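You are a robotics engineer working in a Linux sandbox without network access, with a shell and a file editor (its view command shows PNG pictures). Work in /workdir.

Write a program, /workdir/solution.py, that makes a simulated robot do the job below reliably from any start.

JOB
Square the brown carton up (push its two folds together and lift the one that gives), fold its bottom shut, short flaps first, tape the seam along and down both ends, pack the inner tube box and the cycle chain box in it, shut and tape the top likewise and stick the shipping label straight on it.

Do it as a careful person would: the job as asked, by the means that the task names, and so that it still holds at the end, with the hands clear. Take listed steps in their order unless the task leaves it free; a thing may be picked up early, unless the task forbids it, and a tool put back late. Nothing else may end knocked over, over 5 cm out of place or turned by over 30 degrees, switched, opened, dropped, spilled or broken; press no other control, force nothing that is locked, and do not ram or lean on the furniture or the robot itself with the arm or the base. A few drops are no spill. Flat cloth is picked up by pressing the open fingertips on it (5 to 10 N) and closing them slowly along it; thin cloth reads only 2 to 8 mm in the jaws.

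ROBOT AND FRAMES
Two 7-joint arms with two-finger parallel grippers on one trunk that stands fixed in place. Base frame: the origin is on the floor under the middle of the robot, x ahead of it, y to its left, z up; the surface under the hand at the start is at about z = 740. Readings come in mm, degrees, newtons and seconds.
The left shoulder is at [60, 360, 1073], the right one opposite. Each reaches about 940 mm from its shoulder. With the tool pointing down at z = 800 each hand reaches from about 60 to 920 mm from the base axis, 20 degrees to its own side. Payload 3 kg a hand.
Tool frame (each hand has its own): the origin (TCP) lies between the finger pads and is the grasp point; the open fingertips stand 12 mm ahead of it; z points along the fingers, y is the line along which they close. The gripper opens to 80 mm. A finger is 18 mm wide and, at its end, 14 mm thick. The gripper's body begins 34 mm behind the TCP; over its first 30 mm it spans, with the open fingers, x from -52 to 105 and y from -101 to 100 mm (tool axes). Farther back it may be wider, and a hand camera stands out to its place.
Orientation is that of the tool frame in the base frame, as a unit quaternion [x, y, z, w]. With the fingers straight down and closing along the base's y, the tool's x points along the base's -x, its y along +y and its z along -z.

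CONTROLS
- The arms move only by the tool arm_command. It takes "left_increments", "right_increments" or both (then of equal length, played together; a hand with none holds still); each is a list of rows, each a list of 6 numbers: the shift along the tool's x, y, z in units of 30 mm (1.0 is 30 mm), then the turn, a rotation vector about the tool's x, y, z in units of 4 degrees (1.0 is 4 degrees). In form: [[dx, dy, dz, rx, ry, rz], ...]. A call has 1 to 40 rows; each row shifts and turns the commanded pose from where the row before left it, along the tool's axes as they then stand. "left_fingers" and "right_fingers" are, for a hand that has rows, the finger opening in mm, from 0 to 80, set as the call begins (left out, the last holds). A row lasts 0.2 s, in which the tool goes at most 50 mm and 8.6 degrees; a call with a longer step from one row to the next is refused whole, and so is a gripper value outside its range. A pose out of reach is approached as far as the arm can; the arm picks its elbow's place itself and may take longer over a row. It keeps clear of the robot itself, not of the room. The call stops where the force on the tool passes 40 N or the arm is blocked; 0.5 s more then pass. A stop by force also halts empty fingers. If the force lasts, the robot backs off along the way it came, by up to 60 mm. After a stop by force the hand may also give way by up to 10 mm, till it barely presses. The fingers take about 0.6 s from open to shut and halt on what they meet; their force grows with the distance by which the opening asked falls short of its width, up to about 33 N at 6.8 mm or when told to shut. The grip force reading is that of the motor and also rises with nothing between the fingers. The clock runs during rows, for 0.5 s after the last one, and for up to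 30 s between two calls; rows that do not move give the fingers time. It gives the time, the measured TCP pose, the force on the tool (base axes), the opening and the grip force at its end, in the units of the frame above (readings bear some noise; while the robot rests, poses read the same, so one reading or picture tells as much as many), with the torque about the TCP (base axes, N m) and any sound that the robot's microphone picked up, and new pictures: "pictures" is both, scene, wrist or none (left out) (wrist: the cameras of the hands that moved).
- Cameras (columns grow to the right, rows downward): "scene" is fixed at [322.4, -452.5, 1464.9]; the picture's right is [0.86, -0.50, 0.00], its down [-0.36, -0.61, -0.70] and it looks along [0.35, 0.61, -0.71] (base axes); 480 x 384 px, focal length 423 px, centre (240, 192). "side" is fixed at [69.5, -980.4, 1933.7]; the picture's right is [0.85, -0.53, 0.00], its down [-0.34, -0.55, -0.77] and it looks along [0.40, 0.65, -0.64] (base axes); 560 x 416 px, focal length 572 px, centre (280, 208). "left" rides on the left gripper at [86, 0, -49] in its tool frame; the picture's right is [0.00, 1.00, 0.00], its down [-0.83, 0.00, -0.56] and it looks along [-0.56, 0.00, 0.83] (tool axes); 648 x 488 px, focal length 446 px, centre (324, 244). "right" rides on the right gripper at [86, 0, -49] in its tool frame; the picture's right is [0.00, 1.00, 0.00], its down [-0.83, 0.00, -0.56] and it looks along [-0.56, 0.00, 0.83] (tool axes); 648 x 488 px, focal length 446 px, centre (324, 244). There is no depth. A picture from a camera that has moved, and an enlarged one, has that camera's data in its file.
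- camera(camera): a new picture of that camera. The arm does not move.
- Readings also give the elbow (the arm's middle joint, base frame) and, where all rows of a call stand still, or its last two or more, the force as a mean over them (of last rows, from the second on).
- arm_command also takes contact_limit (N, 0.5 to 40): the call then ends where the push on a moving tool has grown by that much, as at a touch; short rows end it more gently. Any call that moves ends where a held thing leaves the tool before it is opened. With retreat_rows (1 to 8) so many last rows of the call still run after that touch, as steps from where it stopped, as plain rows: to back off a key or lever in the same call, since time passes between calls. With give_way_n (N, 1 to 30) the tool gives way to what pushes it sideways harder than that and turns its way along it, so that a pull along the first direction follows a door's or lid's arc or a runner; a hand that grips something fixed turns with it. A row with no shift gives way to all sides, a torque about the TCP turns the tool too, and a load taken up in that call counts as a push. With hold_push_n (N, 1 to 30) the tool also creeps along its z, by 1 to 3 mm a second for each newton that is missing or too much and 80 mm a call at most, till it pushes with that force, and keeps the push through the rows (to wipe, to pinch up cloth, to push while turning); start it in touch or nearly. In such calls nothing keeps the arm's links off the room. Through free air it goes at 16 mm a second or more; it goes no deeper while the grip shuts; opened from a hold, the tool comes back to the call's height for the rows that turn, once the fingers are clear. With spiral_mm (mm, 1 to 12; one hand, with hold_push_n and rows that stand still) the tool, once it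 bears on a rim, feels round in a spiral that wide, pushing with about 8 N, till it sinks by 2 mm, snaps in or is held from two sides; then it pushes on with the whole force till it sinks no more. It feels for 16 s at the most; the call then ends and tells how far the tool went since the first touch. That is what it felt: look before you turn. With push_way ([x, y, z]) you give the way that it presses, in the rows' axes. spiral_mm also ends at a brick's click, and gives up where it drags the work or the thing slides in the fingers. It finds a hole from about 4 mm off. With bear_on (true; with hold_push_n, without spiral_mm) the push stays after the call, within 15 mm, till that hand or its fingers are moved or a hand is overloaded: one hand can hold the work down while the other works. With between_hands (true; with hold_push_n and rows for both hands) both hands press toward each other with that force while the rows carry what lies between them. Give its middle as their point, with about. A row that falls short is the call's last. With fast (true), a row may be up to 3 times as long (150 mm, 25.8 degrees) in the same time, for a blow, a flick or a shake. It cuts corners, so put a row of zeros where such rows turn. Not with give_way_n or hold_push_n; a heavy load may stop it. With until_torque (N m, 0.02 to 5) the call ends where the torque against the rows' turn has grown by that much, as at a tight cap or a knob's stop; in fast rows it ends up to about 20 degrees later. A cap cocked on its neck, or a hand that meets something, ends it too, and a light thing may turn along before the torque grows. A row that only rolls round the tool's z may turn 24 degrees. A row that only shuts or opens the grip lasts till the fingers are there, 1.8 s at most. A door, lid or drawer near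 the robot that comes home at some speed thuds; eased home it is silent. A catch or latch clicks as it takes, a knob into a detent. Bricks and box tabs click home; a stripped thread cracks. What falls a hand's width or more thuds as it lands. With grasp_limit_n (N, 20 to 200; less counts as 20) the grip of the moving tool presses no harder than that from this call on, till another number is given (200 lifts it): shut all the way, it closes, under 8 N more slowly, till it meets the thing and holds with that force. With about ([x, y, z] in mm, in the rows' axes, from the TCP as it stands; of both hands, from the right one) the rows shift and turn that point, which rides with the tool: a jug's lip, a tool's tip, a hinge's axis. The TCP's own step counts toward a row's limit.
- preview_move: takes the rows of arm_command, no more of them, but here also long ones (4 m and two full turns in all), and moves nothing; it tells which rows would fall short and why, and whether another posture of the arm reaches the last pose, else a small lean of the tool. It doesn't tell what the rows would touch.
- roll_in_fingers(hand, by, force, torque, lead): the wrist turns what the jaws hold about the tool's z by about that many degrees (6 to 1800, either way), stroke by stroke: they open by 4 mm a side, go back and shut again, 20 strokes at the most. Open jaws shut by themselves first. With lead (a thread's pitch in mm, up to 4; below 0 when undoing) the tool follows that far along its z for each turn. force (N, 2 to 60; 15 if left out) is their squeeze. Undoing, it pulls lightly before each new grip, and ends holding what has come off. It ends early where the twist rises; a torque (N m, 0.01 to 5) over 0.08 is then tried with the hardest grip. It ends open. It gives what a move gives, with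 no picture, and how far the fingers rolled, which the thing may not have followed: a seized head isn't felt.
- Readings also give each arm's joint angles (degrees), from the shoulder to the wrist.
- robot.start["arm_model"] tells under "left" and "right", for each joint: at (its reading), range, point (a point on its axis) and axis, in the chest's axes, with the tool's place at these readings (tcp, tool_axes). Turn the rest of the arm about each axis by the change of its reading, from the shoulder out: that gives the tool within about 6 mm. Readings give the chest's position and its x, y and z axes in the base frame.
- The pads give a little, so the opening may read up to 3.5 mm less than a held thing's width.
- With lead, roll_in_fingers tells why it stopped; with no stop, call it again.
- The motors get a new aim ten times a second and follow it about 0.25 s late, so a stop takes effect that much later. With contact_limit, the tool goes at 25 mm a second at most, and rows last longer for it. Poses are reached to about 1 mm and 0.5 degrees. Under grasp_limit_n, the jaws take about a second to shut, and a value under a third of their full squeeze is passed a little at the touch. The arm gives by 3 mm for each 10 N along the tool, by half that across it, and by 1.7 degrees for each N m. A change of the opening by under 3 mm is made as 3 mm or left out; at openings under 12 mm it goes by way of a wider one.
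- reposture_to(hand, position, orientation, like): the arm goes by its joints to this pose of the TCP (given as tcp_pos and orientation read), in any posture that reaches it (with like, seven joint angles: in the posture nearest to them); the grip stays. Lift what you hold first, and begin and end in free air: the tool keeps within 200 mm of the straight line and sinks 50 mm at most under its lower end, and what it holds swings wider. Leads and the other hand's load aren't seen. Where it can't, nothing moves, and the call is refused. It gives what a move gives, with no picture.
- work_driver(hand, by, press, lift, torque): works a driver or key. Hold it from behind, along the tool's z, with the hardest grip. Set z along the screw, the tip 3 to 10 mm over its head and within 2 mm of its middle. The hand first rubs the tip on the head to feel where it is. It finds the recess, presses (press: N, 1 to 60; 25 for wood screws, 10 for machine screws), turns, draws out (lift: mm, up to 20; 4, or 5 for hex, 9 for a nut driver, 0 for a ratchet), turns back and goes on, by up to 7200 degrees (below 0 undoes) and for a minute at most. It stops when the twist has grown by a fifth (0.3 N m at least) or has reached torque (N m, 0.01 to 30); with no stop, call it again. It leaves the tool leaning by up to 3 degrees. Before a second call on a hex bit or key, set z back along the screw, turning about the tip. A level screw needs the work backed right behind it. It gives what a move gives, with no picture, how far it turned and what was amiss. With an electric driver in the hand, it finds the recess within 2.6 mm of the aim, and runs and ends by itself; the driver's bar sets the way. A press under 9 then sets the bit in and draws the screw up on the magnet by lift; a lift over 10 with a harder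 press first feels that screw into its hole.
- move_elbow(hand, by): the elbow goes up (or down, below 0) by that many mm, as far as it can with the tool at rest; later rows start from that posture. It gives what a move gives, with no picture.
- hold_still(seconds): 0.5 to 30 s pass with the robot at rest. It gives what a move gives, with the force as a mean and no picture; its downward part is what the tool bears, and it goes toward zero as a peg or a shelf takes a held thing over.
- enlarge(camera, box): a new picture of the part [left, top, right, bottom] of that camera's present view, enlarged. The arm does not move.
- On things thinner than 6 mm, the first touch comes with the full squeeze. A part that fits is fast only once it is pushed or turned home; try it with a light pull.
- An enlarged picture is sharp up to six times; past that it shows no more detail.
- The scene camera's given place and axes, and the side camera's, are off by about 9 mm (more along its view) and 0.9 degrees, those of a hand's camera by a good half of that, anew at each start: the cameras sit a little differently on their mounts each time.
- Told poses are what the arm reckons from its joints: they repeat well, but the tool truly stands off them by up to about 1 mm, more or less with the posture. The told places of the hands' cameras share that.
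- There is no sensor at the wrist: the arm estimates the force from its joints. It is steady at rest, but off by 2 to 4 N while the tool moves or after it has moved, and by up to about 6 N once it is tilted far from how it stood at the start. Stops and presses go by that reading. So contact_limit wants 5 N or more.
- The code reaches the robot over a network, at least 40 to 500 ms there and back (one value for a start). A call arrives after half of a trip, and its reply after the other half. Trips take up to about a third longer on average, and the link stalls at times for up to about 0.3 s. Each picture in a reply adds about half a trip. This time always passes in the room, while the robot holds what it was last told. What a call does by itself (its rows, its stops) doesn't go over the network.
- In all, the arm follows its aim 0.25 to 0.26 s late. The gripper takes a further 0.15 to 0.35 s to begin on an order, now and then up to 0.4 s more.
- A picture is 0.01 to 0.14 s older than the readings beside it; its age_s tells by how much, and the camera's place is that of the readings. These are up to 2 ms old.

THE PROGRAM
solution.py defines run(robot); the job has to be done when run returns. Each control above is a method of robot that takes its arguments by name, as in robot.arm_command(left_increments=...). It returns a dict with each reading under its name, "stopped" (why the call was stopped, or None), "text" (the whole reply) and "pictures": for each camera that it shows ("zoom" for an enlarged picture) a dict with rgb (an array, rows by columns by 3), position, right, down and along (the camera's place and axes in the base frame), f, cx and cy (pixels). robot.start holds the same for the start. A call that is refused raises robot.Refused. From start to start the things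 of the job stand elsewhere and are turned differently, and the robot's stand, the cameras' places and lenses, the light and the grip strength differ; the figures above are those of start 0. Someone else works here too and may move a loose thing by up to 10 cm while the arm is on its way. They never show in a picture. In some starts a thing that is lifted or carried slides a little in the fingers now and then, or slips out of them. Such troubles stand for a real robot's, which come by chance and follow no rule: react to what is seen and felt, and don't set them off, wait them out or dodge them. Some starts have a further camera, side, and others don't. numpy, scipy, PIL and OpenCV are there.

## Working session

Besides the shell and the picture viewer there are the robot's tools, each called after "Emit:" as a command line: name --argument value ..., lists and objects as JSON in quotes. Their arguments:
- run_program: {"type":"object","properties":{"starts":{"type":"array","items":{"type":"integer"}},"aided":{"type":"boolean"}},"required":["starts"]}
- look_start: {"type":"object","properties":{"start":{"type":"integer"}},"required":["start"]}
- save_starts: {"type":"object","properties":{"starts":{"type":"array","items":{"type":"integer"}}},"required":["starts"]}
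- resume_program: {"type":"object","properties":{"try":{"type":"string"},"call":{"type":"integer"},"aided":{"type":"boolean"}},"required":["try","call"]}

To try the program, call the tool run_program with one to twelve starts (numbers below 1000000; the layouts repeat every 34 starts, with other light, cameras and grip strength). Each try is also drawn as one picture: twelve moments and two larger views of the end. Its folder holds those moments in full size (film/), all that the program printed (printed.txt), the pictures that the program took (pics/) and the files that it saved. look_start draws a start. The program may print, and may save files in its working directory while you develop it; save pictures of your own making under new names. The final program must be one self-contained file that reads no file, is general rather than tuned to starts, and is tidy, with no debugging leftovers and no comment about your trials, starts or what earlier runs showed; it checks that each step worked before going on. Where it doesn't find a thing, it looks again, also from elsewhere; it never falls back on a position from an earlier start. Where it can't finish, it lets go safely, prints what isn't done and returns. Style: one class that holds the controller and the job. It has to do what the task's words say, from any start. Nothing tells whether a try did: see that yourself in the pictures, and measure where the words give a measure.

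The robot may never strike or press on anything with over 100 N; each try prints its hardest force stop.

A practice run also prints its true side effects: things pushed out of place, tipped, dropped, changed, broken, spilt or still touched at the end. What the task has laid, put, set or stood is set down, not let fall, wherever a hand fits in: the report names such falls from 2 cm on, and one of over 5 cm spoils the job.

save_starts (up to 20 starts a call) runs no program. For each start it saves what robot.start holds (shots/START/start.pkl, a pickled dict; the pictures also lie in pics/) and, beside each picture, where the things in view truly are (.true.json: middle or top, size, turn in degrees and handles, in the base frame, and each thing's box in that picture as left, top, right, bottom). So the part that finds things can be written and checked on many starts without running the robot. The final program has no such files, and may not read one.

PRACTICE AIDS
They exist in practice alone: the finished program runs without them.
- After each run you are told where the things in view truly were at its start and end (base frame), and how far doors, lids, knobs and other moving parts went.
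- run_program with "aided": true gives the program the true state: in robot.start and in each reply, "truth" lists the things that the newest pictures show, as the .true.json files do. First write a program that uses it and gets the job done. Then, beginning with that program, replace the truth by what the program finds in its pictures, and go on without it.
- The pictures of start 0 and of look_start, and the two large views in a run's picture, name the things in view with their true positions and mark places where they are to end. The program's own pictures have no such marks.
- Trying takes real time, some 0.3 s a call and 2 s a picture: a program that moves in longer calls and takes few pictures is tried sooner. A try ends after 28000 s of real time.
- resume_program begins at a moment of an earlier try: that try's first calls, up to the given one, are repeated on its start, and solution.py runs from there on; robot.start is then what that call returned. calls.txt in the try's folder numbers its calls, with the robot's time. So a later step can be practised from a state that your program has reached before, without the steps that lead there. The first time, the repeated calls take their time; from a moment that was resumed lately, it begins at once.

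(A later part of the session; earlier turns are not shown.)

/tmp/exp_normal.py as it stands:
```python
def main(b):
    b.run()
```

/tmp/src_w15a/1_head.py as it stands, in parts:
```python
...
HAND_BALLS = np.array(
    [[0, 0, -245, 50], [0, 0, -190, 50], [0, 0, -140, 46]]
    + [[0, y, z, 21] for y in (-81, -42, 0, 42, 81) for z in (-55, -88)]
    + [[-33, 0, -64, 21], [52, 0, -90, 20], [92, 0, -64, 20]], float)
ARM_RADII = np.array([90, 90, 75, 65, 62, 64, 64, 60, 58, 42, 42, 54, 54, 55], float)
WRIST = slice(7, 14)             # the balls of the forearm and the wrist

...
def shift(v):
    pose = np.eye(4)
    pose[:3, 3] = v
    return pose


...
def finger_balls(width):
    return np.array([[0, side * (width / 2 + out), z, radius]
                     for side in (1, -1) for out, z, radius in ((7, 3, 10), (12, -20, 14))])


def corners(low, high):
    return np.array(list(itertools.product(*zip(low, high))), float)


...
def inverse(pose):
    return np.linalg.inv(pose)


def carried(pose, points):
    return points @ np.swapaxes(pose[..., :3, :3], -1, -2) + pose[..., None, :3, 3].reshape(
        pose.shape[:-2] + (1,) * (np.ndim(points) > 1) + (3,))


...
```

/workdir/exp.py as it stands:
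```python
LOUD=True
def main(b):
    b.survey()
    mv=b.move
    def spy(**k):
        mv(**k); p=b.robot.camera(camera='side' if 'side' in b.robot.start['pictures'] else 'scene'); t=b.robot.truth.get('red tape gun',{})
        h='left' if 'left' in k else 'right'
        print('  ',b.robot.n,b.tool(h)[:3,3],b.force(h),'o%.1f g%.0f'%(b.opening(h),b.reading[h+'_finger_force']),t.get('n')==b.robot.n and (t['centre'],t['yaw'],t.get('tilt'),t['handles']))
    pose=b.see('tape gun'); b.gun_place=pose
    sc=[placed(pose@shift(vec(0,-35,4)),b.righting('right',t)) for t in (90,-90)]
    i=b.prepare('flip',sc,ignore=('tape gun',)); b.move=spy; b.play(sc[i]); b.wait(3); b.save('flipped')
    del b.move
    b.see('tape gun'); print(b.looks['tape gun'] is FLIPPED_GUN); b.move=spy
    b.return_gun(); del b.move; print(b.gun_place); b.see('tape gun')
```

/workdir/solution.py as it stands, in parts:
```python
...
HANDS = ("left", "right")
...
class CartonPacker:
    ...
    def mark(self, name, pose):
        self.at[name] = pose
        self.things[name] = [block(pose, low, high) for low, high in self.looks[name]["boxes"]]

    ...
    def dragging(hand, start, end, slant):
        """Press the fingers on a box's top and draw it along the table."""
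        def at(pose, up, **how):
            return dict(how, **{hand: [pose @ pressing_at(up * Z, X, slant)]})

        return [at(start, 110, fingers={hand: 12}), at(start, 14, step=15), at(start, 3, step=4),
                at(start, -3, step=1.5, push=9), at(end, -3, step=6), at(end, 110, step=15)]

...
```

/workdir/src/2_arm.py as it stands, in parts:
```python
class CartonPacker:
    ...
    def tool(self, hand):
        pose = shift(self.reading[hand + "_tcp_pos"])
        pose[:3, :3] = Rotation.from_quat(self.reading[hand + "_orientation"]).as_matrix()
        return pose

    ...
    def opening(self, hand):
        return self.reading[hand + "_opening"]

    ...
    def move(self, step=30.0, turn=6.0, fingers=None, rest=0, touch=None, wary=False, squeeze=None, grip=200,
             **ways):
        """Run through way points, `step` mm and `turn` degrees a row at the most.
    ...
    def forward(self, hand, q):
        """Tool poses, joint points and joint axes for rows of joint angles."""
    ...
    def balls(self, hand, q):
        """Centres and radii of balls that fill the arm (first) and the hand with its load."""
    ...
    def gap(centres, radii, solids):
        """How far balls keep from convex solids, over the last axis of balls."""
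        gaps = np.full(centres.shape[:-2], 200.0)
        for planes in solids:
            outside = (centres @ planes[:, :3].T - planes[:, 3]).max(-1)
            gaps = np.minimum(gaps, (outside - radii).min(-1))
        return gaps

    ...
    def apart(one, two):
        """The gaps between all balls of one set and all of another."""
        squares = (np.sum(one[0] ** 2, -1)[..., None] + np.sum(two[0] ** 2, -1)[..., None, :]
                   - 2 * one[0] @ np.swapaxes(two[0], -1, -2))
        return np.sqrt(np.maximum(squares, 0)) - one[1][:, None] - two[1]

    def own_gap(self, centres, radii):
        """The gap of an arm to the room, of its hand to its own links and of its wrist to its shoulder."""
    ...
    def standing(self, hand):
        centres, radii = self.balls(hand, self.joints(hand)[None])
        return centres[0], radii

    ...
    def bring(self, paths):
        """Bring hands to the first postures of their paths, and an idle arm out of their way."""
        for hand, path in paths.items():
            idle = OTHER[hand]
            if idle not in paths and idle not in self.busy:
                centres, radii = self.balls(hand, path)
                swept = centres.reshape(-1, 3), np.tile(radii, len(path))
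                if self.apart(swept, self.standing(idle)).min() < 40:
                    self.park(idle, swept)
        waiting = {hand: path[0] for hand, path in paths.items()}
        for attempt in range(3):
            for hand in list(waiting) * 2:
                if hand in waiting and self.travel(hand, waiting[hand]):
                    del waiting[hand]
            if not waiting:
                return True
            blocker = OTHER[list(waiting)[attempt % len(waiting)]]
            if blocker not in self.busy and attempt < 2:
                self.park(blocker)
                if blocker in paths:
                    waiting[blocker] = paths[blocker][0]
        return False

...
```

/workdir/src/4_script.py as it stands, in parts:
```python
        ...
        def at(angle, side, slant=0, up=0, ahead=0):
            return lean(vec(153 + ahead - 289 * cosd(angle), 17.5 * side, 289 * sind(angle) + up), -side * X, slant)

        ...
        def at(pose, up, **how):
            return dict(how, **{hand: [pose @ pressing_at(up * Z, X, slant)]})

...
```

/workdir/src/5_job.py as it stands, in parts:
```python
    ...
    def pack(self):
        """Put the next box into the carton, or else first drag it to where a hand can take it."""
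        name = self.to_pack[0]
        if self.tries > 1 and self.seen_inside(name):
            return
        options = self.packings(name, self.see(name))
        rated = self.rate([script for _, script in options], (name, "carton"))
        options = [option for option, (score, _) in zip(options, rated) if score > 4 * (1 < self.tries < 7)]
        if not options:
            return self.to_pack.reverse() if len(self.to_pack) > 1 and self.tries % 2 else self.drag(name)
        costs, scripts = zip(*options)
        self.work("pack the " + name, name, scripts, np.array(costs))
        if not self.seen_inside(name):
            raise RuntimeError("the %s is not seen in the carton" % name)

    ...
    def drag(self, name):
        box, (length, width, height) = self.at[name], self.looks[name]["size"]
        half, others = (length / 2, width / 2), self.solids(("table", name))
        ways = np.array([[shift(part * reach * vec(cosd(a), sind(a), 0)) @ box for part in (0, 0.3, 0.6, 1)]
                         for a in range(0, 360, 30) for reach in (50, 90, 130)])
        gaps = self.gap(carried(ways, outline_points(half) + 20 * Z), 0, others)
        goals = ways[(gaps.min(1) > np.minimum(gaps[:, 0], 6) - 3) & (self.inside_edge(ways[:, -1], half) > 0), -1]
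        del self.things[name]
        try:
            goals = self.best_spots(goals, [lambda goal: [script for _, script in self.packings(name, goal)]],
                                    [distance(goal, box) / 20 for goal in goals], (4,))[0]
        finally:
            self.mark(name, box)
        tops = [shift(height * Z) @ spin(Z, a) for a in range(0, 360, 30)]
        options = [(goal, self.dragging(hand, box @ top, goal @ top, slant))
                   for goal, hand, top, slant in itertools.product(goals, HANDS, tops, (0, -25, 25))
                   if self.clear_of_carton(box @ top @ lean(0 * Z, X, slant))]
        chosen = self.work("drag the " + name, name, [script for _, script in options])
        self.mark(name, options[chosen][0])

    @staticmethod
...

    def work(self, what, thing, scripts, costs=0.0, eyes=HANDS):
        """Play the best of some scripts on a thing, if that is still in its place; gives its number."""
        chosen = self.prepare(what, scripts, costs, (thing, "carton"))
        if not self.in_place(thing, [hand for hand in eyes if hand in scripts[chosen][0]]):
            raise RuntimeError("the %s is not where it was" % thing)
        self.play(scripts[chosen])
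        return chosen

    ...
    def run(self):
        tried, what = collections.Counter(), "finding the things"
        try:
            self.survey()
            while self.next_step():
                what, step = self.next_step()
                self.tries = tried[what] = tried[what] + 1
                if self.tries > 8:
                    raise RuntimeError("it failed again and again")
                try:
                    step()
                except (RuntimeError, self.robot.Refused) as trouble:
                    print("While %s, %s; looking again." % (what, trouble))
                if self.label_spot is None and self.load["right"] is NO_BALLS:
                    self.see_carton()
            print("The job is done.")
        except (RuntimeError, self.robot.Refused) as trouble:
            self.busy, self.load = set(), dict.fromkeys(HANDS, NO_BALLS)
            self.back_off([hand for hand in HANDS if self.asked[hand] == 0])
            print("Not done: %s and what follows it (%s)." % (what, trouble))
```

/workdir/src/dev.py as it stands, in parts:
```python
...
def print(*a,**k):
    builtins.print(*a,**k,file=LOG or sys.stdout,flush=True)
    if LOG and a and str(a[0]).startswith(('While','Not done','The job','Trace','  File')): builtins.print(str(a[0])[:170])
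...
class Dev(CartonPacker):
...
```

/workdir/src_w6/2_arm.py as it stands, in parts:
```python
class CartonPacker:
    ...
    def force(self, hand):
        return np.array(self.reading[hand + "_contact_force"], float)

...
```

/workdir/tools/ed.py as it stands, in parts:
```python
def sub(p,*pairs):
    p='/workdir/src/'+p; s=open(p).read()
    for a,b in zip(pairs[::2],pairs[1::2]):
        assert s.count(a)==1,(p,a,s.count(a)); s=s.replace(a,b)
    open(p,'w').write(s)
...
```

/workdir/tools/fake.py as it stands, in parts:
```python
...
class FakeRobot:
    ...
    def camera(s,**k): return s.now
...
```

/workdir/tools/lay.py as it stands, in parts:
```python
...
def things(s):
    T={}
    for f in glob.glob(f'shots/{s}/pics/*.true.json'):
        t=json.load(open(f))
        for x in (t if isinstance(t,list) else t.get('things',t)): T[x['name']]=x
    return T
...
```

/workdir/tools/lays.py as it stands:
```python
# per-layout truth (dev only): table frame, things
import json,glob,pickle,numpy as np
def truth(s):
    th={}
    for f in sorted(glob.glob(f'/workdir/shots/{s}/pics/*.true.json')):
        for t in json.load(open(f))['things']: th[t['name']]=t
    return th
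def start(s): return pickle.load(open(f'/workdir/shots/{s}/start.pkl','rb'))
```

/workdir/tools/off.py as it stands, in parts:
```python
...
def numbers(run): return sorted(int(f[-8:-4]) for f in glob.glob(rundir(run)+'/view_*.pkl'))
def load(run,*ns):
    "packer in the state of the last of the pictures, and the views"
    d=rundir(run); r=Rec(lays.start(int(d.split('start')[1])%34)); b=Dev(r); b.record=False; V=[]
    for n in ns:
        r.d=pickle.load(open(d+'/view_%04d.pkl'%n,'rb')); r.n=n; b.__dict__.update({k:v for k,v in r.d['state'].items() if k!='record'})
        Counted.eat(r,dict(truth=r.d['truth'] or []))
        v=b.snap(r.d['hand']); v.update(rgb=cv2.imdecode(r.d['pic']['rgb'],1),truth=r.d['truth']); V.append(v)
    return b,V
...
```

Emit:
run_program --starts '[0]' --aided true

```text
start 0: the program ran to its end; ended at 309 s after 148 calls; force stops 0; side effects: none; picture: runs/103_start0/film.png
truly, at the start (base frame, mm): brown carton middle [603.0, 145.0, 742.0], turned -92.0 degrees; inner tube box middle [616.0, 391.0, 764.0], turned 52.0 degrees; brown carton inside top [564.0, 147.0, 818.0], turned -92.0 degrees; cycle chain box middle [508.0, 329.0, 756.0], turned -99.0 degrees; shipping label middle [746.0, 372.0, 815.0], turned -120.0 degrees; brown carton back wall middle [599.0, -4.0, 751.0], turned to 178.0 degrees (shut 90.0, open 0.0); brown carton back bottom flap middle [515.0, -2.0, 751.0], turned to 0.0 degrees (shut 90.0, open 0.0); brown carton right wall middle [598.0, -40.0, 744.0], turned to 2.0 degrees (shut 90.0, open 0.0); brown carton right bottom flap middle [518.0, -37.0, 744.0], turned to -0.0 degrees (shut 90.0, open 0.0); brown carton back top flap middle [682.0, -7.0, 751.0], turned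 to 0.0 degrees (shut 90.0, open 0.0); brown carton front bottom flap middle [520.0, 148.0, 742.0], turned to 0.0 degrees (shut 90.0, open 0.0); brown carton left wall middle [605.0, 180.0, 748.0], turned to 2.0 degrees (shut 90.0, open 0.0); brown carton left bottom flap middle [525.0, 183.0, 748.0], turned to 0.0 degrees (shut 90.0, open 0.0); brown carton front top flap middle [687.0, 143.0, 742.0], turned to 0.0 degrees (shut 90.0, open 0.0); red tape gun middle [652.0, -233.0, 769.0], turned 5.0 degrees; brown carton left top flap middle [684.0, 178.0, 748.0], turned to 0.0 degrees (shut 90.0, open 0.0)
truly, at the end (base frame, mm): inner tube box middle [616.0, 391.0, 764.0], turned 52.0 degrees; brown carton inside top [564.0, 147.0, 818.0], turned -92.0 degrees; cycle chain box middle [508.0, 329.0, 756.0], turned -99.0 degrees; shipping label middle [746.0, 372.0, 815.0], turned -120.0 degrees; hub cone middle [638.0, -415.0, 747.0], turned -90.0 degrees; axle nut middle [713.0, -415.0, 744.0], turned -90.0 degrees; ball ring middle [713.0, -495.0, 750.0], turned -90.0 degrees; red tape gun middle [654.0, -234.0, 769.0], turned 5.0 degrees; planet pinion middle [538.0, -415.0, 745.0], turned -76.0 degrees; brown carton right bottom flap middle [518.0, -37.0, 744.0], turned to -0.0 degrees (shut 90.0, open 0.0); sliding clutch middle [623.0, -510.0, 749.0], turned -65.0 degrees; planet pinion middle [546.0, -470.0, 745.0], turned -83.0 degrees; brown carton right wall middle [598.0, -40.0, 744.0], turned to 2.0 degrees (shut 90.0, open 0.0); brown carton back bottom flap middle [515.0, -2.0, 751.0], turned to 0.0 degrees (shut 90.0, open 0.0); brown carton back wall middle [599.0, -4.0, 751.0], turned to 178.0 degrees (shut 90.0, open 0.0); gear ring middle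 [648.0, -595.0, 760.0], turned -120.0 degrees
truly, parts that move: brown carton back wall turns from 90 (shut) to 0 (open) degrees: 178 at the start, 178 to 178 on the way, 178 at the end; brown carton back bottom flap turns from 90 (shut) to 0 (open) degrees: 0 at the start, 0 to 0 on the way, 0 at the end; brown carton right wall turns from 90 (shut) to 0 (open) degrees: 2 at the start, 2 to 2 on the way, 2 at the end; brown carton right bottom flap turns from 90 (shut) to 0 (open) degrees: -0 at the start, -0 to -0 on the way, -0 at the end; brown carton back top flap turns from 90 (shut) to 0 (open) degrees: 0 at the start, 0 to 0 on the way, 0 at the end; brown carton front bottom flap turns from 90 (shut) to 0 (open) degrees: 0 at the start, 0 to 0 on the way, 0 at the end; brown carton left wall turns from 90 (shut) to 0 (open) degrees: 2 at the start, 2 to 2 on the way, 2 at the end; brown carton left bottom flap turns from 90 (shut) to 0 (open) degrees: 0 at the start, 0 to 0 on the way, 0 at the end
, 5.0, 107, [[872.0, -266.0, 1033.0]])
   56 [ 523.2 -296.8  775.2] [ 0.5 -1.6  1.8] o22.0 g20 ([669.0, -301.0, 769.0], 5.0, 180, [[574.0, -292.0, 768.0]])
   58 [ 523.2 -296.9  775.3] [ 2.5 -1.4  1.1] o60.0 g0 ([667.0, -301.0, 767.0], 5.0, 176, [[573.0, -292.0, 761.0]])
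   60 [ 522.6 -297.3  883.4] [1.7 0.2 0.7] o60.0 g0 ([667.0, -301.0, 767.0], 5.0, 176, [[573.0, -292.0, 761.0]])
<tape  [ 0.8 -1. ] 0.5>True
<tape  [ 0.6 -0.4] 0.5>  turn the tape gun over: 3/4 score 12 #80    82 [ 531.6 -297.6  871.8] [ 0.6 -0.2  0.5] o69.9 g0 ([667.0, -301.0, 767.0], 5.0, 176, [[573.0, -292.0, 761.0]])
   84 [ 531.5 -297.2  761.7] [ 0.2  0.2 -0.1] o69.9 g0 ([667.0, -301.0, 767.0], 5.0, 176, [[573.0, -292.0, 761.0]])
   86 [ 531.4 -297.3  761.9] [ 0.1  0.2 -0.1] o22.0 g20 ([667.0, -302.0, 768.0], 5.0, 176, [[573.0, -293.0, 761.0]])
   89 [ 819.9 -270.3 1073.4] [ 1.2 -0.4 -3.8] o22.0 g20 ([858.0, -283.0, 938.0], 7.0, 107, [[829.0, -269.0, 1027.0]])
   91 [ 872.5 -299.8 1073.4] [ 1.   0.8 -3.4] o22.0 g20 ([915.0, -278.0, 939.0], 6.0, 74, [[891.0, -298.0, 1029.0]])
   94 [ 536.1 -331.7  770.5] [0.7 0.7 2.1] o22.0 g20 ([677.0, -301.0, 769.0], 5.0, 0, [[586.0, -327.0, 769.0]])
   96 [ 536.1 -331.7  769.6] [-0.3  0.4  1.2] o60.0 g0 ([677.0, -301.0, 769.0], 6.0, 0, [[586.0, -327.0, 769.0]])
   98 [ 536.2 -331.8  879.3] [1.8 0.7 0.4] o60.0 g0 ([677.0, -301.0, 769.0], 6.0, 0, [[586.0, -327.0, 769.0]])
<tape  [-0.5 -0.3] -0.3><tape  [-0.3 -0.6] -0.2>  take the tape gun: 0/1 score 19 #116 {123/129}   120 [ 644.3 -322.2  878.8] [1.5 0.1 2.2] o60.0 g0 ([677.0, -301.0, 769.0], 6.0, 0, [[586.0, -327.0, 769.0]])
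   122 [ 644.4 -321.8  769.2] [ 2.  -1.2  1.7] o60.0 g0 ([677.0, -301.0, 769.0], 6.0, 0, [[586.0, -327.0, 769.0]])
   124 [ 644.2 -321.9  768.7] [ 1.4 -0.9  1.1] o22.0 g33 ([677.0, -301.0, 769.0], 6.0, 0, [[586.0, -328.0, 769.0]])
(h 3.7)   128 [ 644.6 -322.6  969.2] [ 0.3  1.4 -4.6] o22.0 g33 ([677.0, -302.0, 970.0], 6.0, 0, [[586.0, -328.0, 970.0]])
  put the tape gun back: 0/1 score 20 #129    131 [ 619.7 -253.8  788.7] [ 1.6 -0.7 -2.4] o22.0 g33 ([653.0, -233.0, 789.0], 5.0, 0, [[561.0, -258.0, 789.0]])
   133 [ 620.4 -254.   768.8] [ 1.2  0.6 -0.6] o22.0 g34 ([653.0, -234.0, 769.0], 5.0, 0, [[562.0, -258.0, 769.0]])
   135 [ 620.3 -253.9  768.7] [1.3 0.3 2.2] o50.2 g0 ([654.0, -234.0, 769.0], 5.0, 0, [[562.0, -258.0, 769.0]])
   137 [ 620.1 -253.1  889.3] [ 3.   0.  -1.3] o50.2 g0 ([654.0, -234.0, 769.0], 5.0, 0, [[562.0, -258.0, 769.0]])
{124/128}None
<tape  [1.5 0.2] -0.2>
```

```bash
cd /workdir && cp /tmp/exp_normal.py exp.py && python3 - <<'EOF'
import sys; sys.path.insert(0,'/workdir/tools')
from off import *
b,V=load('102_start234',numbers('102_start234')[40])
for L,R in (([-22.5,-61.3,16.7,133.6,15.2,106.1,-10.],[26.7,67.,76.3,73.1,-63.7,84.4,-121.8]),([-21.8,-61.3,16.6,133.7,15.,105.8,-9.7],[27.3,69.,78.2,72.1,-66.3,86.,58.5])):
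    l=b.balls('left',np.array([L])); r=b.balls('right',np.array([R])); g=b.apart(l,r)[0]
    print(g.min(),np.unravel_index(g.argmin(),g.shape))
    f=finger_balls(40); F=(carried(b.forward('left',np.array([L]))[0][0],f[:,:3]),f[:,3]); g=b.apart(F,r)[0]; print(' fingers',g.min(),np.unravel_index(g.argmin(),g.shape))
b,V=load('102_start214',346)
T=b.tool('left'); T=shift((803-T[2,3])*Z)@T
c=carried(T,HAND_BALLS[:,:3])
for k,pl in {**{k:[v] for k,v in b.room.items()},**b.things}.items(): print(k,b.gap(c,HAND_BALLS[:,3],pl))
q=np.array([[2.2,26.1,-11.3,131.1,-84.9,5.2,-72.1]]); c,r=b.balls('left',q); print(b.own_gap(c,r)); print({k:b.gap(c[0,3:14],r[3:14],pl) for k,pl in b.things.items()})
print(carried(inverse(b.at['inner tube box']),carried(T,corners((-9,-20,12),(9,20,12))[::2])))
EOF
grep -h -o "drag the.*" runs/09*/log.txt runs/10*/log.txt | cut -c1-150 | head -30
```

```text
45.27759807041453 (np.int64(23), np.int64(14))
 fingers 2.8562366248065203 (np.int64(0), np.int64(14))
45.650415209204354 (np.int64(23), np.int64(14))
 fingers 2.4901448363261665 (np.int64(0), np.int64(14))
table 85.77995238614221
back 200.0
left 68.94045348150087
leaflet 200.0
cycle chain box 53.77995238614221
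label 47.42134285739087
carton 84.88556668555876
tape gun 200.0
inner tube box 37.77995238614221
[42.]
{'cycle chain box': np.float64(147.236687477121), 'label': np.float64(127.4801581701197), 'leaflet': array(200.), 'carton': np.float64(197.83839015261083), 'tape gun': np.float64(200.0), 'inner tube box': np.float64(131.23668747712088)}
[[-12.7 -18.4  48.3]
 [ 21.9   1.7  48.3]
 [-20.9  -4.3  56. ]
 [ 13.7  15.8  56. ]]
drag the inner tube box: 27/144 score 7 #332 {110/110}[l 4.7>10.7 +2mm o+0.0]
drag the cycle chain box: 241/288 score 13 #380 {76/76}[l 6.0>8.9 +1mm o+0.0]   !stop #388 L [666 437 787] F[-1 -1  0] o12 R [ 728 -246 1115] F[2 1 0]
drag the cycle chain box: 241/288 score 13 #406 {76/76}[l 6.7>9.2 +1mm o+0.0]
drag the inner tube box: 244/288 score 14 #358 {54/75}[l 7.2>7.2 +0mm o+0.2]
drag the inner tube box: 86/144 score 16 #418 {92/100}[l 5.1>9.7 +2mm o+0.1]<cycle chain box?>
drag the inner tube box: 171/288 score 14 #379 {105/105}[l 5.0>9.3 +2mm o+0.0]
drag the inner tube box: 61/112 score 12 #408 {98/109}[l 4.7>7.8 +1mm o+0.3]
drag the inner tube box: 7/48 score 12 #485 {102/110}[r 2.9>7.1 +3mm o+0.3]
drag the inner tube box: 14/72 score 13 #344 {99/101}   !stop #350 L [590 388 803] F[ 1 -1  1] o12 R [ 280 -600 1270] F[1 1 1] o40
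drag the inner tube box: 14/72 score 14 #406 {97/98}   !stop #412 L [591 388 802] F[0 0 0] o12 R [ 280 -600 1270] F[1 1 0] o40
drag the cycle chain box: 9/144 score 18 #452 {101/106}[l 4.9>9.8 +2mm o-0.2]
drag the inner tube box: 30/288 score 16 #509 {113/114}[l 3.5>9.1 +2mm o+0.1]
drag the inner tube box: 47/288 score 16 #394 {97/99}[r 1.9>9.6 +3mm o+0.0]
drag the inner tube box: 226/288 score 17 #358 {51/78}[l 4.8>7.7 +2mm o+0.1]
```

```bash
cd /workdir && python3 - <<'EOF'
import sys; sys.path.insert(0,'/workdir/tools')
from ed import *
sub('2_arm.py','''                swept = centres.reshape(-1, 3), np.tile(radii, len(path))
                if self.apart(swept, self.standing(idle)).min() < 40:
''','''                swept = centres.reshape(-1, 3), np.tile(radii + FINGER, len(path))
                if self.apart(swept, self.standing(idle)).min() < 20:
''')
sub('1_head.py','''WRIST = slice(7, 14) ''','''FINGER = 46.0                    # how far the fingers stand out of the hand's balls
WRIST = slice(7, 14) ''')
EOF
cat > exp.py <<'EOF'
LOUD=True
def main(b):
    b.tries=2
    def play(sc):
        h='left'; Dev.play(b,sc[:3]); T=b.aim[h]; print(T[:3,2],b.force(h))
        for d in np.arange(1,9,1.):
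            try: b.move(**{h:[shift(-d*Z)@T]})
            except RuntimeError as e: print(str(e)[:90]); break
            print(d,b.tool(h)[:3,3],b.force(h),b.reading[h+'_ft_torque'],b.opening(h))
        b.move(**{h:[T]}); b.move(**{h:[shift(11*Z)@T]})
        b.robot.camera(camera='left')
        Dev.play(b,sc[2:3])
        try: b.move(step=1.5,**{h:[shift(-6*Z)@T]}); print('ok',b.force(h))
        except RuntimeError as e: print(b.reading['text'][:900])
        raise KeyboardInterrupt
    b.play=play
    b.pack()
EOF
python3 tools/build.py 102_start214:327
```

```text
resume 102_start214 call 327
```

Emit:
resume_program --try "102_start214" --call 327 --aided true

```text
start 214: the program ran to its end; ended at 803 s after 28 calls; force stops 2, the hardest at 40 N; side effects: none; picture: runs/104_start214/film.png
truly, at the start (base frame, mm): brown carton middle [709.0, 106.0, 742.0], turned -153.0 degrees; inner tube box middle [597.0, 393.0, 764.0], turned -89.0 degrees; brown carton inside top [691.0, 141.0, 818.0], turned -153.0 degrees; cycle chain box middle [523.0, 360.0, 756.0], turned -93.0 degrees; shipping label middle [714.0, 393.0, 815.0], turned -63.0 degrees; brown carton right top flap middle [580.0, -49.0, 744.0], turned to -0.0 degrees (shut 90.0, open 0.0); brown carton right wall middle [543.0, 22.0, 744.0], turned to 2.0 degrees (shut 90.0, open 0.0); brown carton back top flap middle [613.0, -37.0, 751.0], turned to 0.0 degrees (shut 90.0, open 0.0); brown carton back wall middle [575.0, 38.0, 751.0], turned to 178.0 degrees (shut 90.0, open 0.0); brown carton right bottom flap middle [507.0, 94.0, 744.0], turned to -0.0 degrees (shut 90.0, open 0.0); brown carton back bottom flap middle [537.0, 113.0, 751.0], turned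 to 0.0 degrees (shut 90.0, open 0.0); red tape gun middle [652.0, -233.0, 769.0], turned 5.0 degrees; label feeder middle [738.0, 405.0, 777.0], turned -63.0 degrees; brown carton front top flap middle [746.0, 31.0, 742.0], turned to 0.0 degrees (shut 90.0, open 0.0); brown carton front bottom flap middle [671.0, 181.0, 742.0], turned to 0.0 degrees (shut 90.0, open 0.0); brown carton left top flap middle [776.0, 50.0, 748.0], turned to 0.0 degrees (shut 90.0, open 0.0)
truly, at the end (base frame, mm): brown carton middle [645.0, 78.0, 787.0], turned -75.0 degrees; inner tube box middle [597.0, 392.0, 764.0], turned -89.0 degrees; brown carton inside top [570.0, 59.0, 748.0], turned -75.0 degrees; cycle chain box middle [523.0, 360.0, 756.0], turned -93.0 degrees; shipping label middle [714.0, 393.0, 815.0], turned -63.0 degrees; label feeder middle [738.0, 405.0, 777.0], turned -63.0 degrees; brown carton left wall middle [541.0, 170.0, 787.0], turned to 92.3 degrees (shut 90.0, open 0.0); brown carton left top flap middle [541.0, 170.0, 867.0], turned to 0.2 degrees (shut 90.0, open 0.0); brown carton left bottom flap middle [549.0, 133.0, 746.0], turned to 89.9 degrees (shut 90.0, open 0.0); brown carton front top flap middle [645.0, 78.0, 871.0], turned to -0.3 degrees (shut 90.0, open 0.0); brown carton front bottom flap middle [608.0, 69.0, 742.0], turned to 90.2 degrees (shut 90.0, open 0.0); brown carton back bottom flap middle [531.0, 55.0, 742.0], turned to 90.2 degrees (shut 90.0, open 0.0); brown carton back wall middle [495.0, 45.0, 787.0], turned to 87.7 degrees (shut 90.0, open 0.0); brown carton back top flap middle [495.0, 45.0, 871.0], turned to 0.3 degrees (shut 90.0, open 0.0); brown carton right bottom flap middle [590.0, -9.0, 746.0], turned to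 89.9 degrees (shut 90.0, open 0.0); brown carton right wall middle [598.0, -46.0, 787.0], turned to 92.3 degrees (shut 90.0, open 0.0)
truly, parts that move: brown carton right top flap turns from 90 (shut) to 0 (open) degrees: -0 at the start, -0 to -0 on the way, 0 at the end; brown carton right wall turns from 90 (shut) to 0 (open) degrees: 2 at the start, 2 to 135 on the way, 92.3 at the end; brown carton back top flap turns from 90 (shut) to 0 (open) degrees: 0 at the start, -0.4 to 2.7 on the way, 0.3 at the end; brown carton back wall turns from 90 (shut) to 0 (open) degrees: 178 at the start, 45 to 178 on the way, 87.7 at the end; brown carton right bottom flap turns from 90 (shut) to 0 (open) degrees: -0 at the start, -0 to 115.6 on the way, 89.9 at the end; brown carton back bottom flap turns from 90 (shut) to 0 (open) degrees: 0 at the start, -1.9 to 90.3 on the way, 90.2 at the end; brown carton front top flap turns from 90 (shut) to 0 (open) degrees: 0 at the start, -1.8 to 2.5 on the way, -0.3 at the end; brown carton front bottom flap turns from 90 (shut) to 0 (open) degrees: 0 at the start, -0.2 to 90.3 on the way, 90.2 at the end
<inner [ 0.9 -0.9] -0.1>  drag the inner tube box: 14/72 score 13 #344 {98/101}[ 0.4  0.2 -0.9] [ 0.9 -0.7  0.6]
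1.0 [590.1 389.  804.5] [ 0.7 -0.8  0.5] [0.07, -0.12, 0.03] 11.6
2.0 [590.  389.2 803.4] [ 0.5 -0.7  0.4] [0.04, -0.22, -0.06] 11.6
3.0 [589.8 389.1 802.6] [ 0.5 -1.1  0.9] [0.03, -0.15, 0.02] 11.6
   !stop #353 L [590 389 803] F[ 0 -1  3] o12 R [ 280 -600 1270] F[0 0 1] o40
[] [  2.7  26.2 -11.9 131.2 -83.8   4.7 -73.3] [-18.8 -43.  -17.7 125.6 -12.   95.8 -33.2]
a move fell short: stopped in row 1 (left hand): the force on the tool passed its limit at
   !stop #354 L [589 389 803] F[ 0 -2  2] o12 R [ 280 -600 1270] F[0 1 1] o40
[] [  2.7  26.1 -12.  131.2 -84.    4.7 -73.1] [-18.8 -43.  -17.7 125.6 -12.   95.8 -33.2]
  File "solution.py", line 2094, in play
    b.move(**{h:[T]}); b.move(**{h:[shift(11*Z)@T]})
    ~~~~~~^^^^^^^^^^^
  File "solution.py", line 1982, in move
    try: CartonPacker.move(s,**k)
         ~~~~~~~~~~~~~~~~~^^^^^^^
  File "solution.py", line 395, in move
    raise RuntimeError("a move fell short: %s" % (stopped or "out of reach"))
RuntimeError: a move fell short: stopped in row 1 (left hand): the force on the tool passed its limit at 40 N (the readings are from after the stop); the commanded pose is now the measured one

 #354 L [589 389 803] F[ 0 -2  2] o12 R [ 280 -600 1270] F[0 1 1] o40
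.0]
chest position: [-0.0, 0.1, 1072.8]
chest axes: [[1.0, 0.0, 0.0], [0.0, 1.0, 0.0], [0.0, 0.0, 1.0]]
stops so far: 2, the hardest at 40 N
stopped in row 1 (left hand): the force on the tool passed its limit at 40 N (the readings are from after the stop); the commanded pose is now the measured one
```

```bash
cd /workdir && cp /tmp/exp_normal.py exp.py && python3 - <<'EOF'
import sys; sys.path.insert(0,'/workdir/tools')
from ed import *
sub('5_job.py','''        options = [(goal, self.dragging(hand, box @ top, goal @ top, slant))
''','''        options = [(goal, self.dragging(hand, box @ top, goal @ top, slant), abs(slant) / 2)
''','''        chosen = self.work("drag the " + name, name, [script for _, script in options])
        self.mark(name, options[chosen][0])
''','''        if not options:
            raise RuntimeError("no hand gets at the " + name)
        goals, scripts, costs = zip(*options)
        self.mark(name, goals[self.work("drag the " + name, name, scripts, np.array(costs))])
''',
'''        tried, what = collections.Counter(), "finding the things"
''','''        tried, what = collections.Counter(), "finding the things"
        troubles = RuntimeError, np.linalg.LinAlgError, self.robot.Refused
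''','''                except (RuntimeError, self.robot.Refused) as trouble:
                    print("While''','''                except troubles as trouble:
                    print("While''','''        except (RuntimeError, self.robot.Refused) as trouble:
            self.busy''','''        except troubles as trouble:
            self.busy''',
'''    def work(self, what, thing, scripts, costs=0.0, eyes=HANDS):''','''    def work(self, what, thing, scripts, costs=0.0):''',
'''[hand for hand in eyes if hand in scripts[chosen][0]]''','''[hand for hand in HANDS if hand in scripts[chosen][0]]''')
EOF
grep -n "eyes=" src/*.py; awk 'length>120 {print FILENAME":"FNR": "length}' src/[0-9]*.py; timeout 400 python3 tools/fake.py 10 24; python3 tools/build.py final; python3 -m py_compile solution.py && cp solution.py /tmp/final_a.py
```

```text
10 #541 147s slid:20 (209,-473|-136) squa:20 (126,-553|-136) stan:19 (145,-505|-15) fold:19 fold:17 turn:19 (145,-465|85) take:20 tape:16 put:19 [near] lay:12 (178,-453|110) stan:19 (99,-505|-0) pack:0 pack:20 fold:17 fold:12 turn:20 (141,-505|85) take:20 tape:11 put:19 take:7 carr:10 carr:9 carr:9 hold:5 pres:19 OK
24 #592 154s slid:12 (109,-481|-124) squa:4 (110,-486|-124) stan:10 (169,-413|0) fold:20 fold:3 turn:16 (158,-441|92) take:16 tape:4 put:18 lay:15 (145,-324|110) stan:13 (159,-441|-0) pack:7 drag:12 DRAG pack:20 fold:19 fold:9 turn:20 (161,-441|78) take:16 tape:2 put:16 take:10 carr:6 carr:6 carr:6 no-hold  pres:20 OK
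```

Emit:
run_program --starts '[1021,1024,1026,1029,1031,1032,1037,1040,1046,1049]'

```text
start 1021: the program ran to its end; ended at 1660 s after 799 calls; force stops 0; side effects: none; picture: runs/105_start1021/film.png
truly, at the start (base frame, mm): brown carton middle [546.0, 135.0, 742.0], turned -93.0 degrees; inner tube box middle [513.0, 367.0, 764.0], turned 94.0 degrees; brown carton inside top [507.0, 137.0, 818.0], turned -93.0 degrees; cycle chain box middle [409.0, 386.0, 756.0], turned -106.0 degrees; shipping label middle [659.0, 435.0, 815.0], turned -119.0 degrees; brown carton back top flap middle [622.0, -19.0, 751.0], turned to 0.0 degrees (shut 90.0, open 0.0); carton leaflet middle [879.0, -39.0, 873.0], turned -82.0 degrees; brown carton right top flap middle [617.0, -54.0, 744.0], turned to -0.0 degrees (shut 90.0, open 0.0); brown carton back wall middle [539.0, -15.0, 751.0], turned to 178.0 degrees (shut 90.0, open 0.0); brown carton right wall middle [537.0, -50.0, 744.0], turned to 2.0 degrees (shut 90.0, open 0.0); brown carton front top flap middle [630.0, 130.0, 742.0], turned to 0.0 degrees (shut 90.0, open 0.0); red tape gun middle [552.0, -233.0, 769.0], turned 5.0 degrees; brown carton left top flap middle [628.0, 166.0, 748.0], turned to 0.0 degrees (shut 90.0, open 0.0); brown carton back bottom flap middle [455.0, -11.0, 751.0], turned to 0.0 degrees (shut 90.0, open 0.0); brown carton left bottom flap middle [468.0, 174.0, 748.0], turned to 0.0 degrees (shut 90.0, open 0.0); brown carton right bottom flap middle [457.0, -46.0, 744.0], turned to -0.0 degrees (shut 90.0, open 0.0)
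truly, at the end (base frame, mm): brown carton middle [537.0, 94.0, 787.0], turned -61.0 degrees; inner tube box middle [484.0, 25.0, 771.0], turned 30.0 degrees; brown carton inside top [470.0, 57.0, 748.0], turned -61.0 degrees; cycle chain box middle [447.0, 95.0, 763.0], turned -153.0 degrees; shipping label middle [429.0, 61.0, 835.0], turned -151.0 degrees; brown carton back top flap middle [433.0, 44.0, 833.0], turned to 90.2 degrees (shut 90.0, open 0.0); brown carton right top flap middle [506.0, -4.0, 829.0], turned to 89.9 degrees (shut 90.0, open 0.0); brown carton left top flap middle [431.0, 123.0, 829.0], turned to 89.9 degrees (shut 90.0, open 0.0); brown carton front top flap middle [503.0, 76.0, 833.0], turned to 90.2 degrees (shut 90.0, open 0.0); brown carton back wall middle [400.0, 25.0, 787.0], turned to 87.6 degrees (shut 90.0, open 0.0); brown carton right wall middle [523.0, -38.0, 787.0], turned to 92.4 degrees (shut 90.0, open 0.0); brown carton left wall middle [413.0, 157.0, 787.0], turned to 92.4 degrees (shut 90.0, open 0.0); brown carton left bottom flap middle [431.0, 123.0, 745.0], turned to 89.7 degrees (shut 90.0, open 0.0); brown carton back bottom flap middle [433.0, 44.0, 742.0], turned to 90.0 degrees (shut 90.0, open 0.0); brown carton front bottom flap middle [503.0, 76.0, 742.0], turned to 90.0 degrees (shut 90.0, open 0.0); red tape gun middle [557.0, -234.0, 769.0], turned 5.0 degrees
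truly, parts that move: brown carton back top flap turns from 90 (shut) to 0 (open) degrees: 0 at the start, -2 to 90.3 on the way, 90.2 at the end; brown carton right top flap turns from 90 (shut) to 0 (open) degrees: -0 at the start, -0 to 115.5 on the way, 89.9 at the end; brown carton back wall turns from 90 (shut) to 0 (open) degrees: 178 at the start, 45 to 178 on the way, 87.6 at the end; brown carton right wall turns from 90 (shut) to 0 (open) degrees: 2 at the start, 2 to 135 on the way, 92.4 at the end; brown carton front top flap turns from 90 (shut) to 0 (open) degrees: 0 at the start, -0.9 to 90.3 on the way, 90.2 at the end; brown carton left top flap turns from 90 (shut) to 0 (open) degrees: 0 at the start, -0.5 to 116.2 on the way, 89.9 at the end; brown carton back bottom flap turns from 90 (shut) to 0 (open) degrees: 0 at the start, -1.7 to 90.3 on the way, 90 at the end; brown carton left bottom flap turns from 90 (shut) to 0 (open) degrees: 0 at the start, 0 to 116.1 on the way, 89.7 at the end
While inspecting the bottom's tape, a stretch of the seam or of an end is bare; looking again.
While taking the label, a move fell short: stopped in row 19 (left hand): the held thing left the tool; the commanded pose is now the measured one; looking again.
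While taking the label, the label is not where it was; looking again.
The job is done.

start 1024: the program ran to its end; ended at 1267 s after 596 calls; force stops 0; side effects: none; picture: runs/105_start1024/film.png
truly, at the start (base frame, mm): brown carton middle [575.0, 208.0, 742.0], turned -101.0 degrees; inner tube box middle [580.0, 471.0, 764.0], turned -32.0 degrees; brown carton inside top [536.0, 216.0, 818.0], turned -101.0 degrees; cycle chain box middle [452.0, 430.0, 756.0], turned -81.0 degrees; shipping label middle [705.0, 428.0, 815.0], turned -104.0 degrees; brown carton back top flap middle [630.0, 46.0, 751.0], turned to 0.0 degrees (shut 90.0, open 0.0); brown carton back wall middle [547.0, 61.0, 751.0], turned to 178.0 degrees (shut 90.0, open 0.0); brown carton right top flap middle [619.0, 12.0, 744.0], turned to -0.0 degrees (shut 90.0, open 0.0); brown carton right wall middle [541.0, 26.0, 744.0], turned to 2.0 degrees (shut 90.0, open 0.0); brown carton back bottom flap middle [465.0, 76.0, 751.0], turned to 0.0 degrees (shut 90.0, open 0.0); brown carton right bottom flap middle [462.0, 41.0, 744.0], turned to -0.0 degrees (shut 90.0, open 0.0); red tape gun middle [602.0, -183.0, 769.0], turned 5.0 degrees; brown carton front top flap middle [657.0, 193.0, 742.0], turned to 0.0 degrees (shut 90.0, open 0.0); brown carton left top flap middle [660.0, 228.0, 748.0], turned to 0.0 degrees (shut 90.0, open 0.0); brown carton left wall middle [581.0, 243.0, 748.0], turned to 2.0 degrees (shut 90.0, open 0.0); brown carton front bottom flap middle [492.0, 224.0, 742.0], turned to 0.0 degrees (shut 90.0, open 0.0)
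truly, at the end (base frame, mm): brown carton middle [576.0, 135.0, 787.0], turned -1.0 degrees; inner tube box middle [534.0, 61.0, 771.0], turned 89.0 degrees; brown carton inside top [574.0, 59.0, 748.0], turned -1.0 degrees; cycle chain box middle [595.0, 59.0, 762.0], turned -94.0 degrees; shipping label middle [556.0, 92.0, 835.0], turned -92.0 degrees; brown carton back top flap middle [567.0, 20.0, 833.0], turned to 90.2 degrees (shut 90.0, open 0.0); brown carton left top flap middle [497.0, 58.0, 829.0], turned to 90.0 degrees (shut 90.0, open 0.0); brown carton back wall middle [567.0, -18.0, 787.0], turned to 87.6 degrees (shut 90.0, open 0.0); brown carton right top flap middle [645.0, 59.0, 829.0], turned to 90.0 degrees (shut 90.0, open 0.0); brown carton front top flap middle [575.0, 97.0, 833.0], turned to 90.3 degrees (shut 90.0, open 0.0); red tape gun middle [604.0, -183.0, 769.0], turned 4.0 degrees; brown carton left wall middle [459.0, 61.0, 787.0], turned to 92.4 degrees (shut 90.0, open 0.0); brown carton right wall middle [683.0, 57.0, 787.0], turned to 92.4 degrees (shut 90.0, open 0.0); brown carton back bottom flap middle [567.0, 20.0, 742.0], turned to 90.0 degrees (shut 90.0, open 0.0); brown carton left bottom flap middle [497.0, 58.0, 745.0], turned to 89.7 degrees (shut 90.0, open 0.0); brown carton right bottom flap middle [645.0, 59.0, 745.0], turned to 89.7 degrees (shut 90.0, open 0.0)
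truly, parts that move: brown carton back top flap turns from 90 (shut) to 0 (open) degrees: 0 at the start, -2 to 90.3 on the way, 90.2 at the end; brown carton back wall turns from 90 (shut) to 0 (open) degrees: 178 at the start, 45 to 178 on the way, 87.6 at the end; brown carton right top flap turns from 90 (shut) to 0 (open) degrees: -0 at the start, -0 to 116 on the way, 90 at the end; brown carton right wall turns from 90 (shut) to 0 (open) degrees: 2 at the start, 2 to 135 on the way, 92.4 at the end; brown carton back bottom flap turns from 90 (shut) to 0 (open) degrees: 0 at the start, -2.1 to 90.3 on the way, 90 at the end; brown carton right bottom flap turns from 90 (shut) to 0 (open) degrees: -0 at the start, -0 to 115.5 on the way, 89.7 at the end; brown carton front top flap turns from 90 (shut) to 0 (open) degrees: 0 at the start, -1.6 to 90.3 on the way, 90.3 at the end; brown carton left top flap turns from 90 (shut) to 0 (open) degrees: 0 at the start, 0 to 115.6 on the way, 90 at the end
The job is done.

start 1026: the program ran to its end; ended at 1402 s after 638 calls; force stops 0; side effects: none; picture: runs/105_start1026/film.png
truly, at the start (base frame, mm): brown carton middle [660.0, 153.0, 742.0], turned -81.0 degrees; inner tube box middle [546.0, 392.0, 764.0], turned 97.0 degrees; brown carton inside top [621.0, 147.0, 818.0], turned -81.0 degrees; cycle chain box middle [461.0, 333.0, 756.0], turned -80.0 degrees; shipping label middle [677.0, 447.0, 815.0], turned -89.0 degrees; brown carton back bottom flap middle [601.0, -8.0, 751.0], turned to 0.0 degrees (shut 90.0, open 0.0); brown carton right bottom flap middle [611.0, -42.0, 744.0], turned to -0.0 degrees (shut 90.0, open 0.0); brown carton back wall middle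 [684.0, 5.0, 751.0], turned to 178.0 degrees (shut 90.0, open 0.0); brown carton front bottom flap middle [578.0, 140.0, 742.0], turned to 0.0 degrees (shut 90.0, open 0.0); red tape gun middle [602.0, -233.0, 769.0], turned 5.0 degrees; brown carton left bottom flap middle [576.0, 175.0, 748.0], turned to 0.0 degrees (shut 90.0, open 0.0); brown carton left wall middle [655.0, 188.0, 748.0], turned to 2.0 degrees (shut 90.0, open 0.0); brown carton back top flap middle [767.0, 18.0, 751.0], turned to 0.0 degrees (shut 90.0, open 0.0); brown carton right top flap middle [769.0, -17.0, 744.0], turned to -0.0 degrees (shut 90.0, open 0.0); label feeder middle [703.0, 447.0, 777.0], turned -89.0 degrees; brown carton front top flap middle [743.0, 167.0, 742.0], turned to 0.0 degrees (shut 90.0, open 0.0)
truly, at the end (base frame, mm): brown carton middle [524.0, 139.0, 787.0], turned -6.0 degrees; inner tube box middle [482.0, 63.0, 771.0], turned -97.0 degrees; cycle chain box middle [542.0, 62.0, 762.0], turned -96.0 degrees; shipping label middle [498.0, 98.0, 835.0], turned -96.0 degrees; brown carton back top flap middle [507.0, 25.0, 833.0], turned to 90.2 degrees (shut 90.0, open 0.0); brown carton front top flap middle [520.0, 101.0, 833.0], turned to 90.3 degrees (shut 90.0, open 0.0); brown carton left top flap middle [440.0, 69.0, 829.0], turned to 89.9 degrees (shut 90.0, open 0.0); brown carton right top flap middle [587.0, 57.0, 829.0], turned to 89.9 degrees (shut 90.0, open 0.0); brown carton back wall middle [503.0, -13.0, 787.0], turned to 87.8 degrees (shut 90.0, open 0.0); brown carton left wall middle [402.0, 74.0, 787.0], turned to 92.2 degrees (shut 90.0, open 0.0); brown carton right wall middle [625.0, 51.0, 787.0], turned to 92.2 degrees (shut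 90.0, open 0.0); brown carton back bottom flap middle [507.0, 25.0, 742.0], turned to 90.0 degrees (shut 90.0, open 0.0); red tape gun middle [604.0, -232.0, 769.0], turned 5.0 degrees
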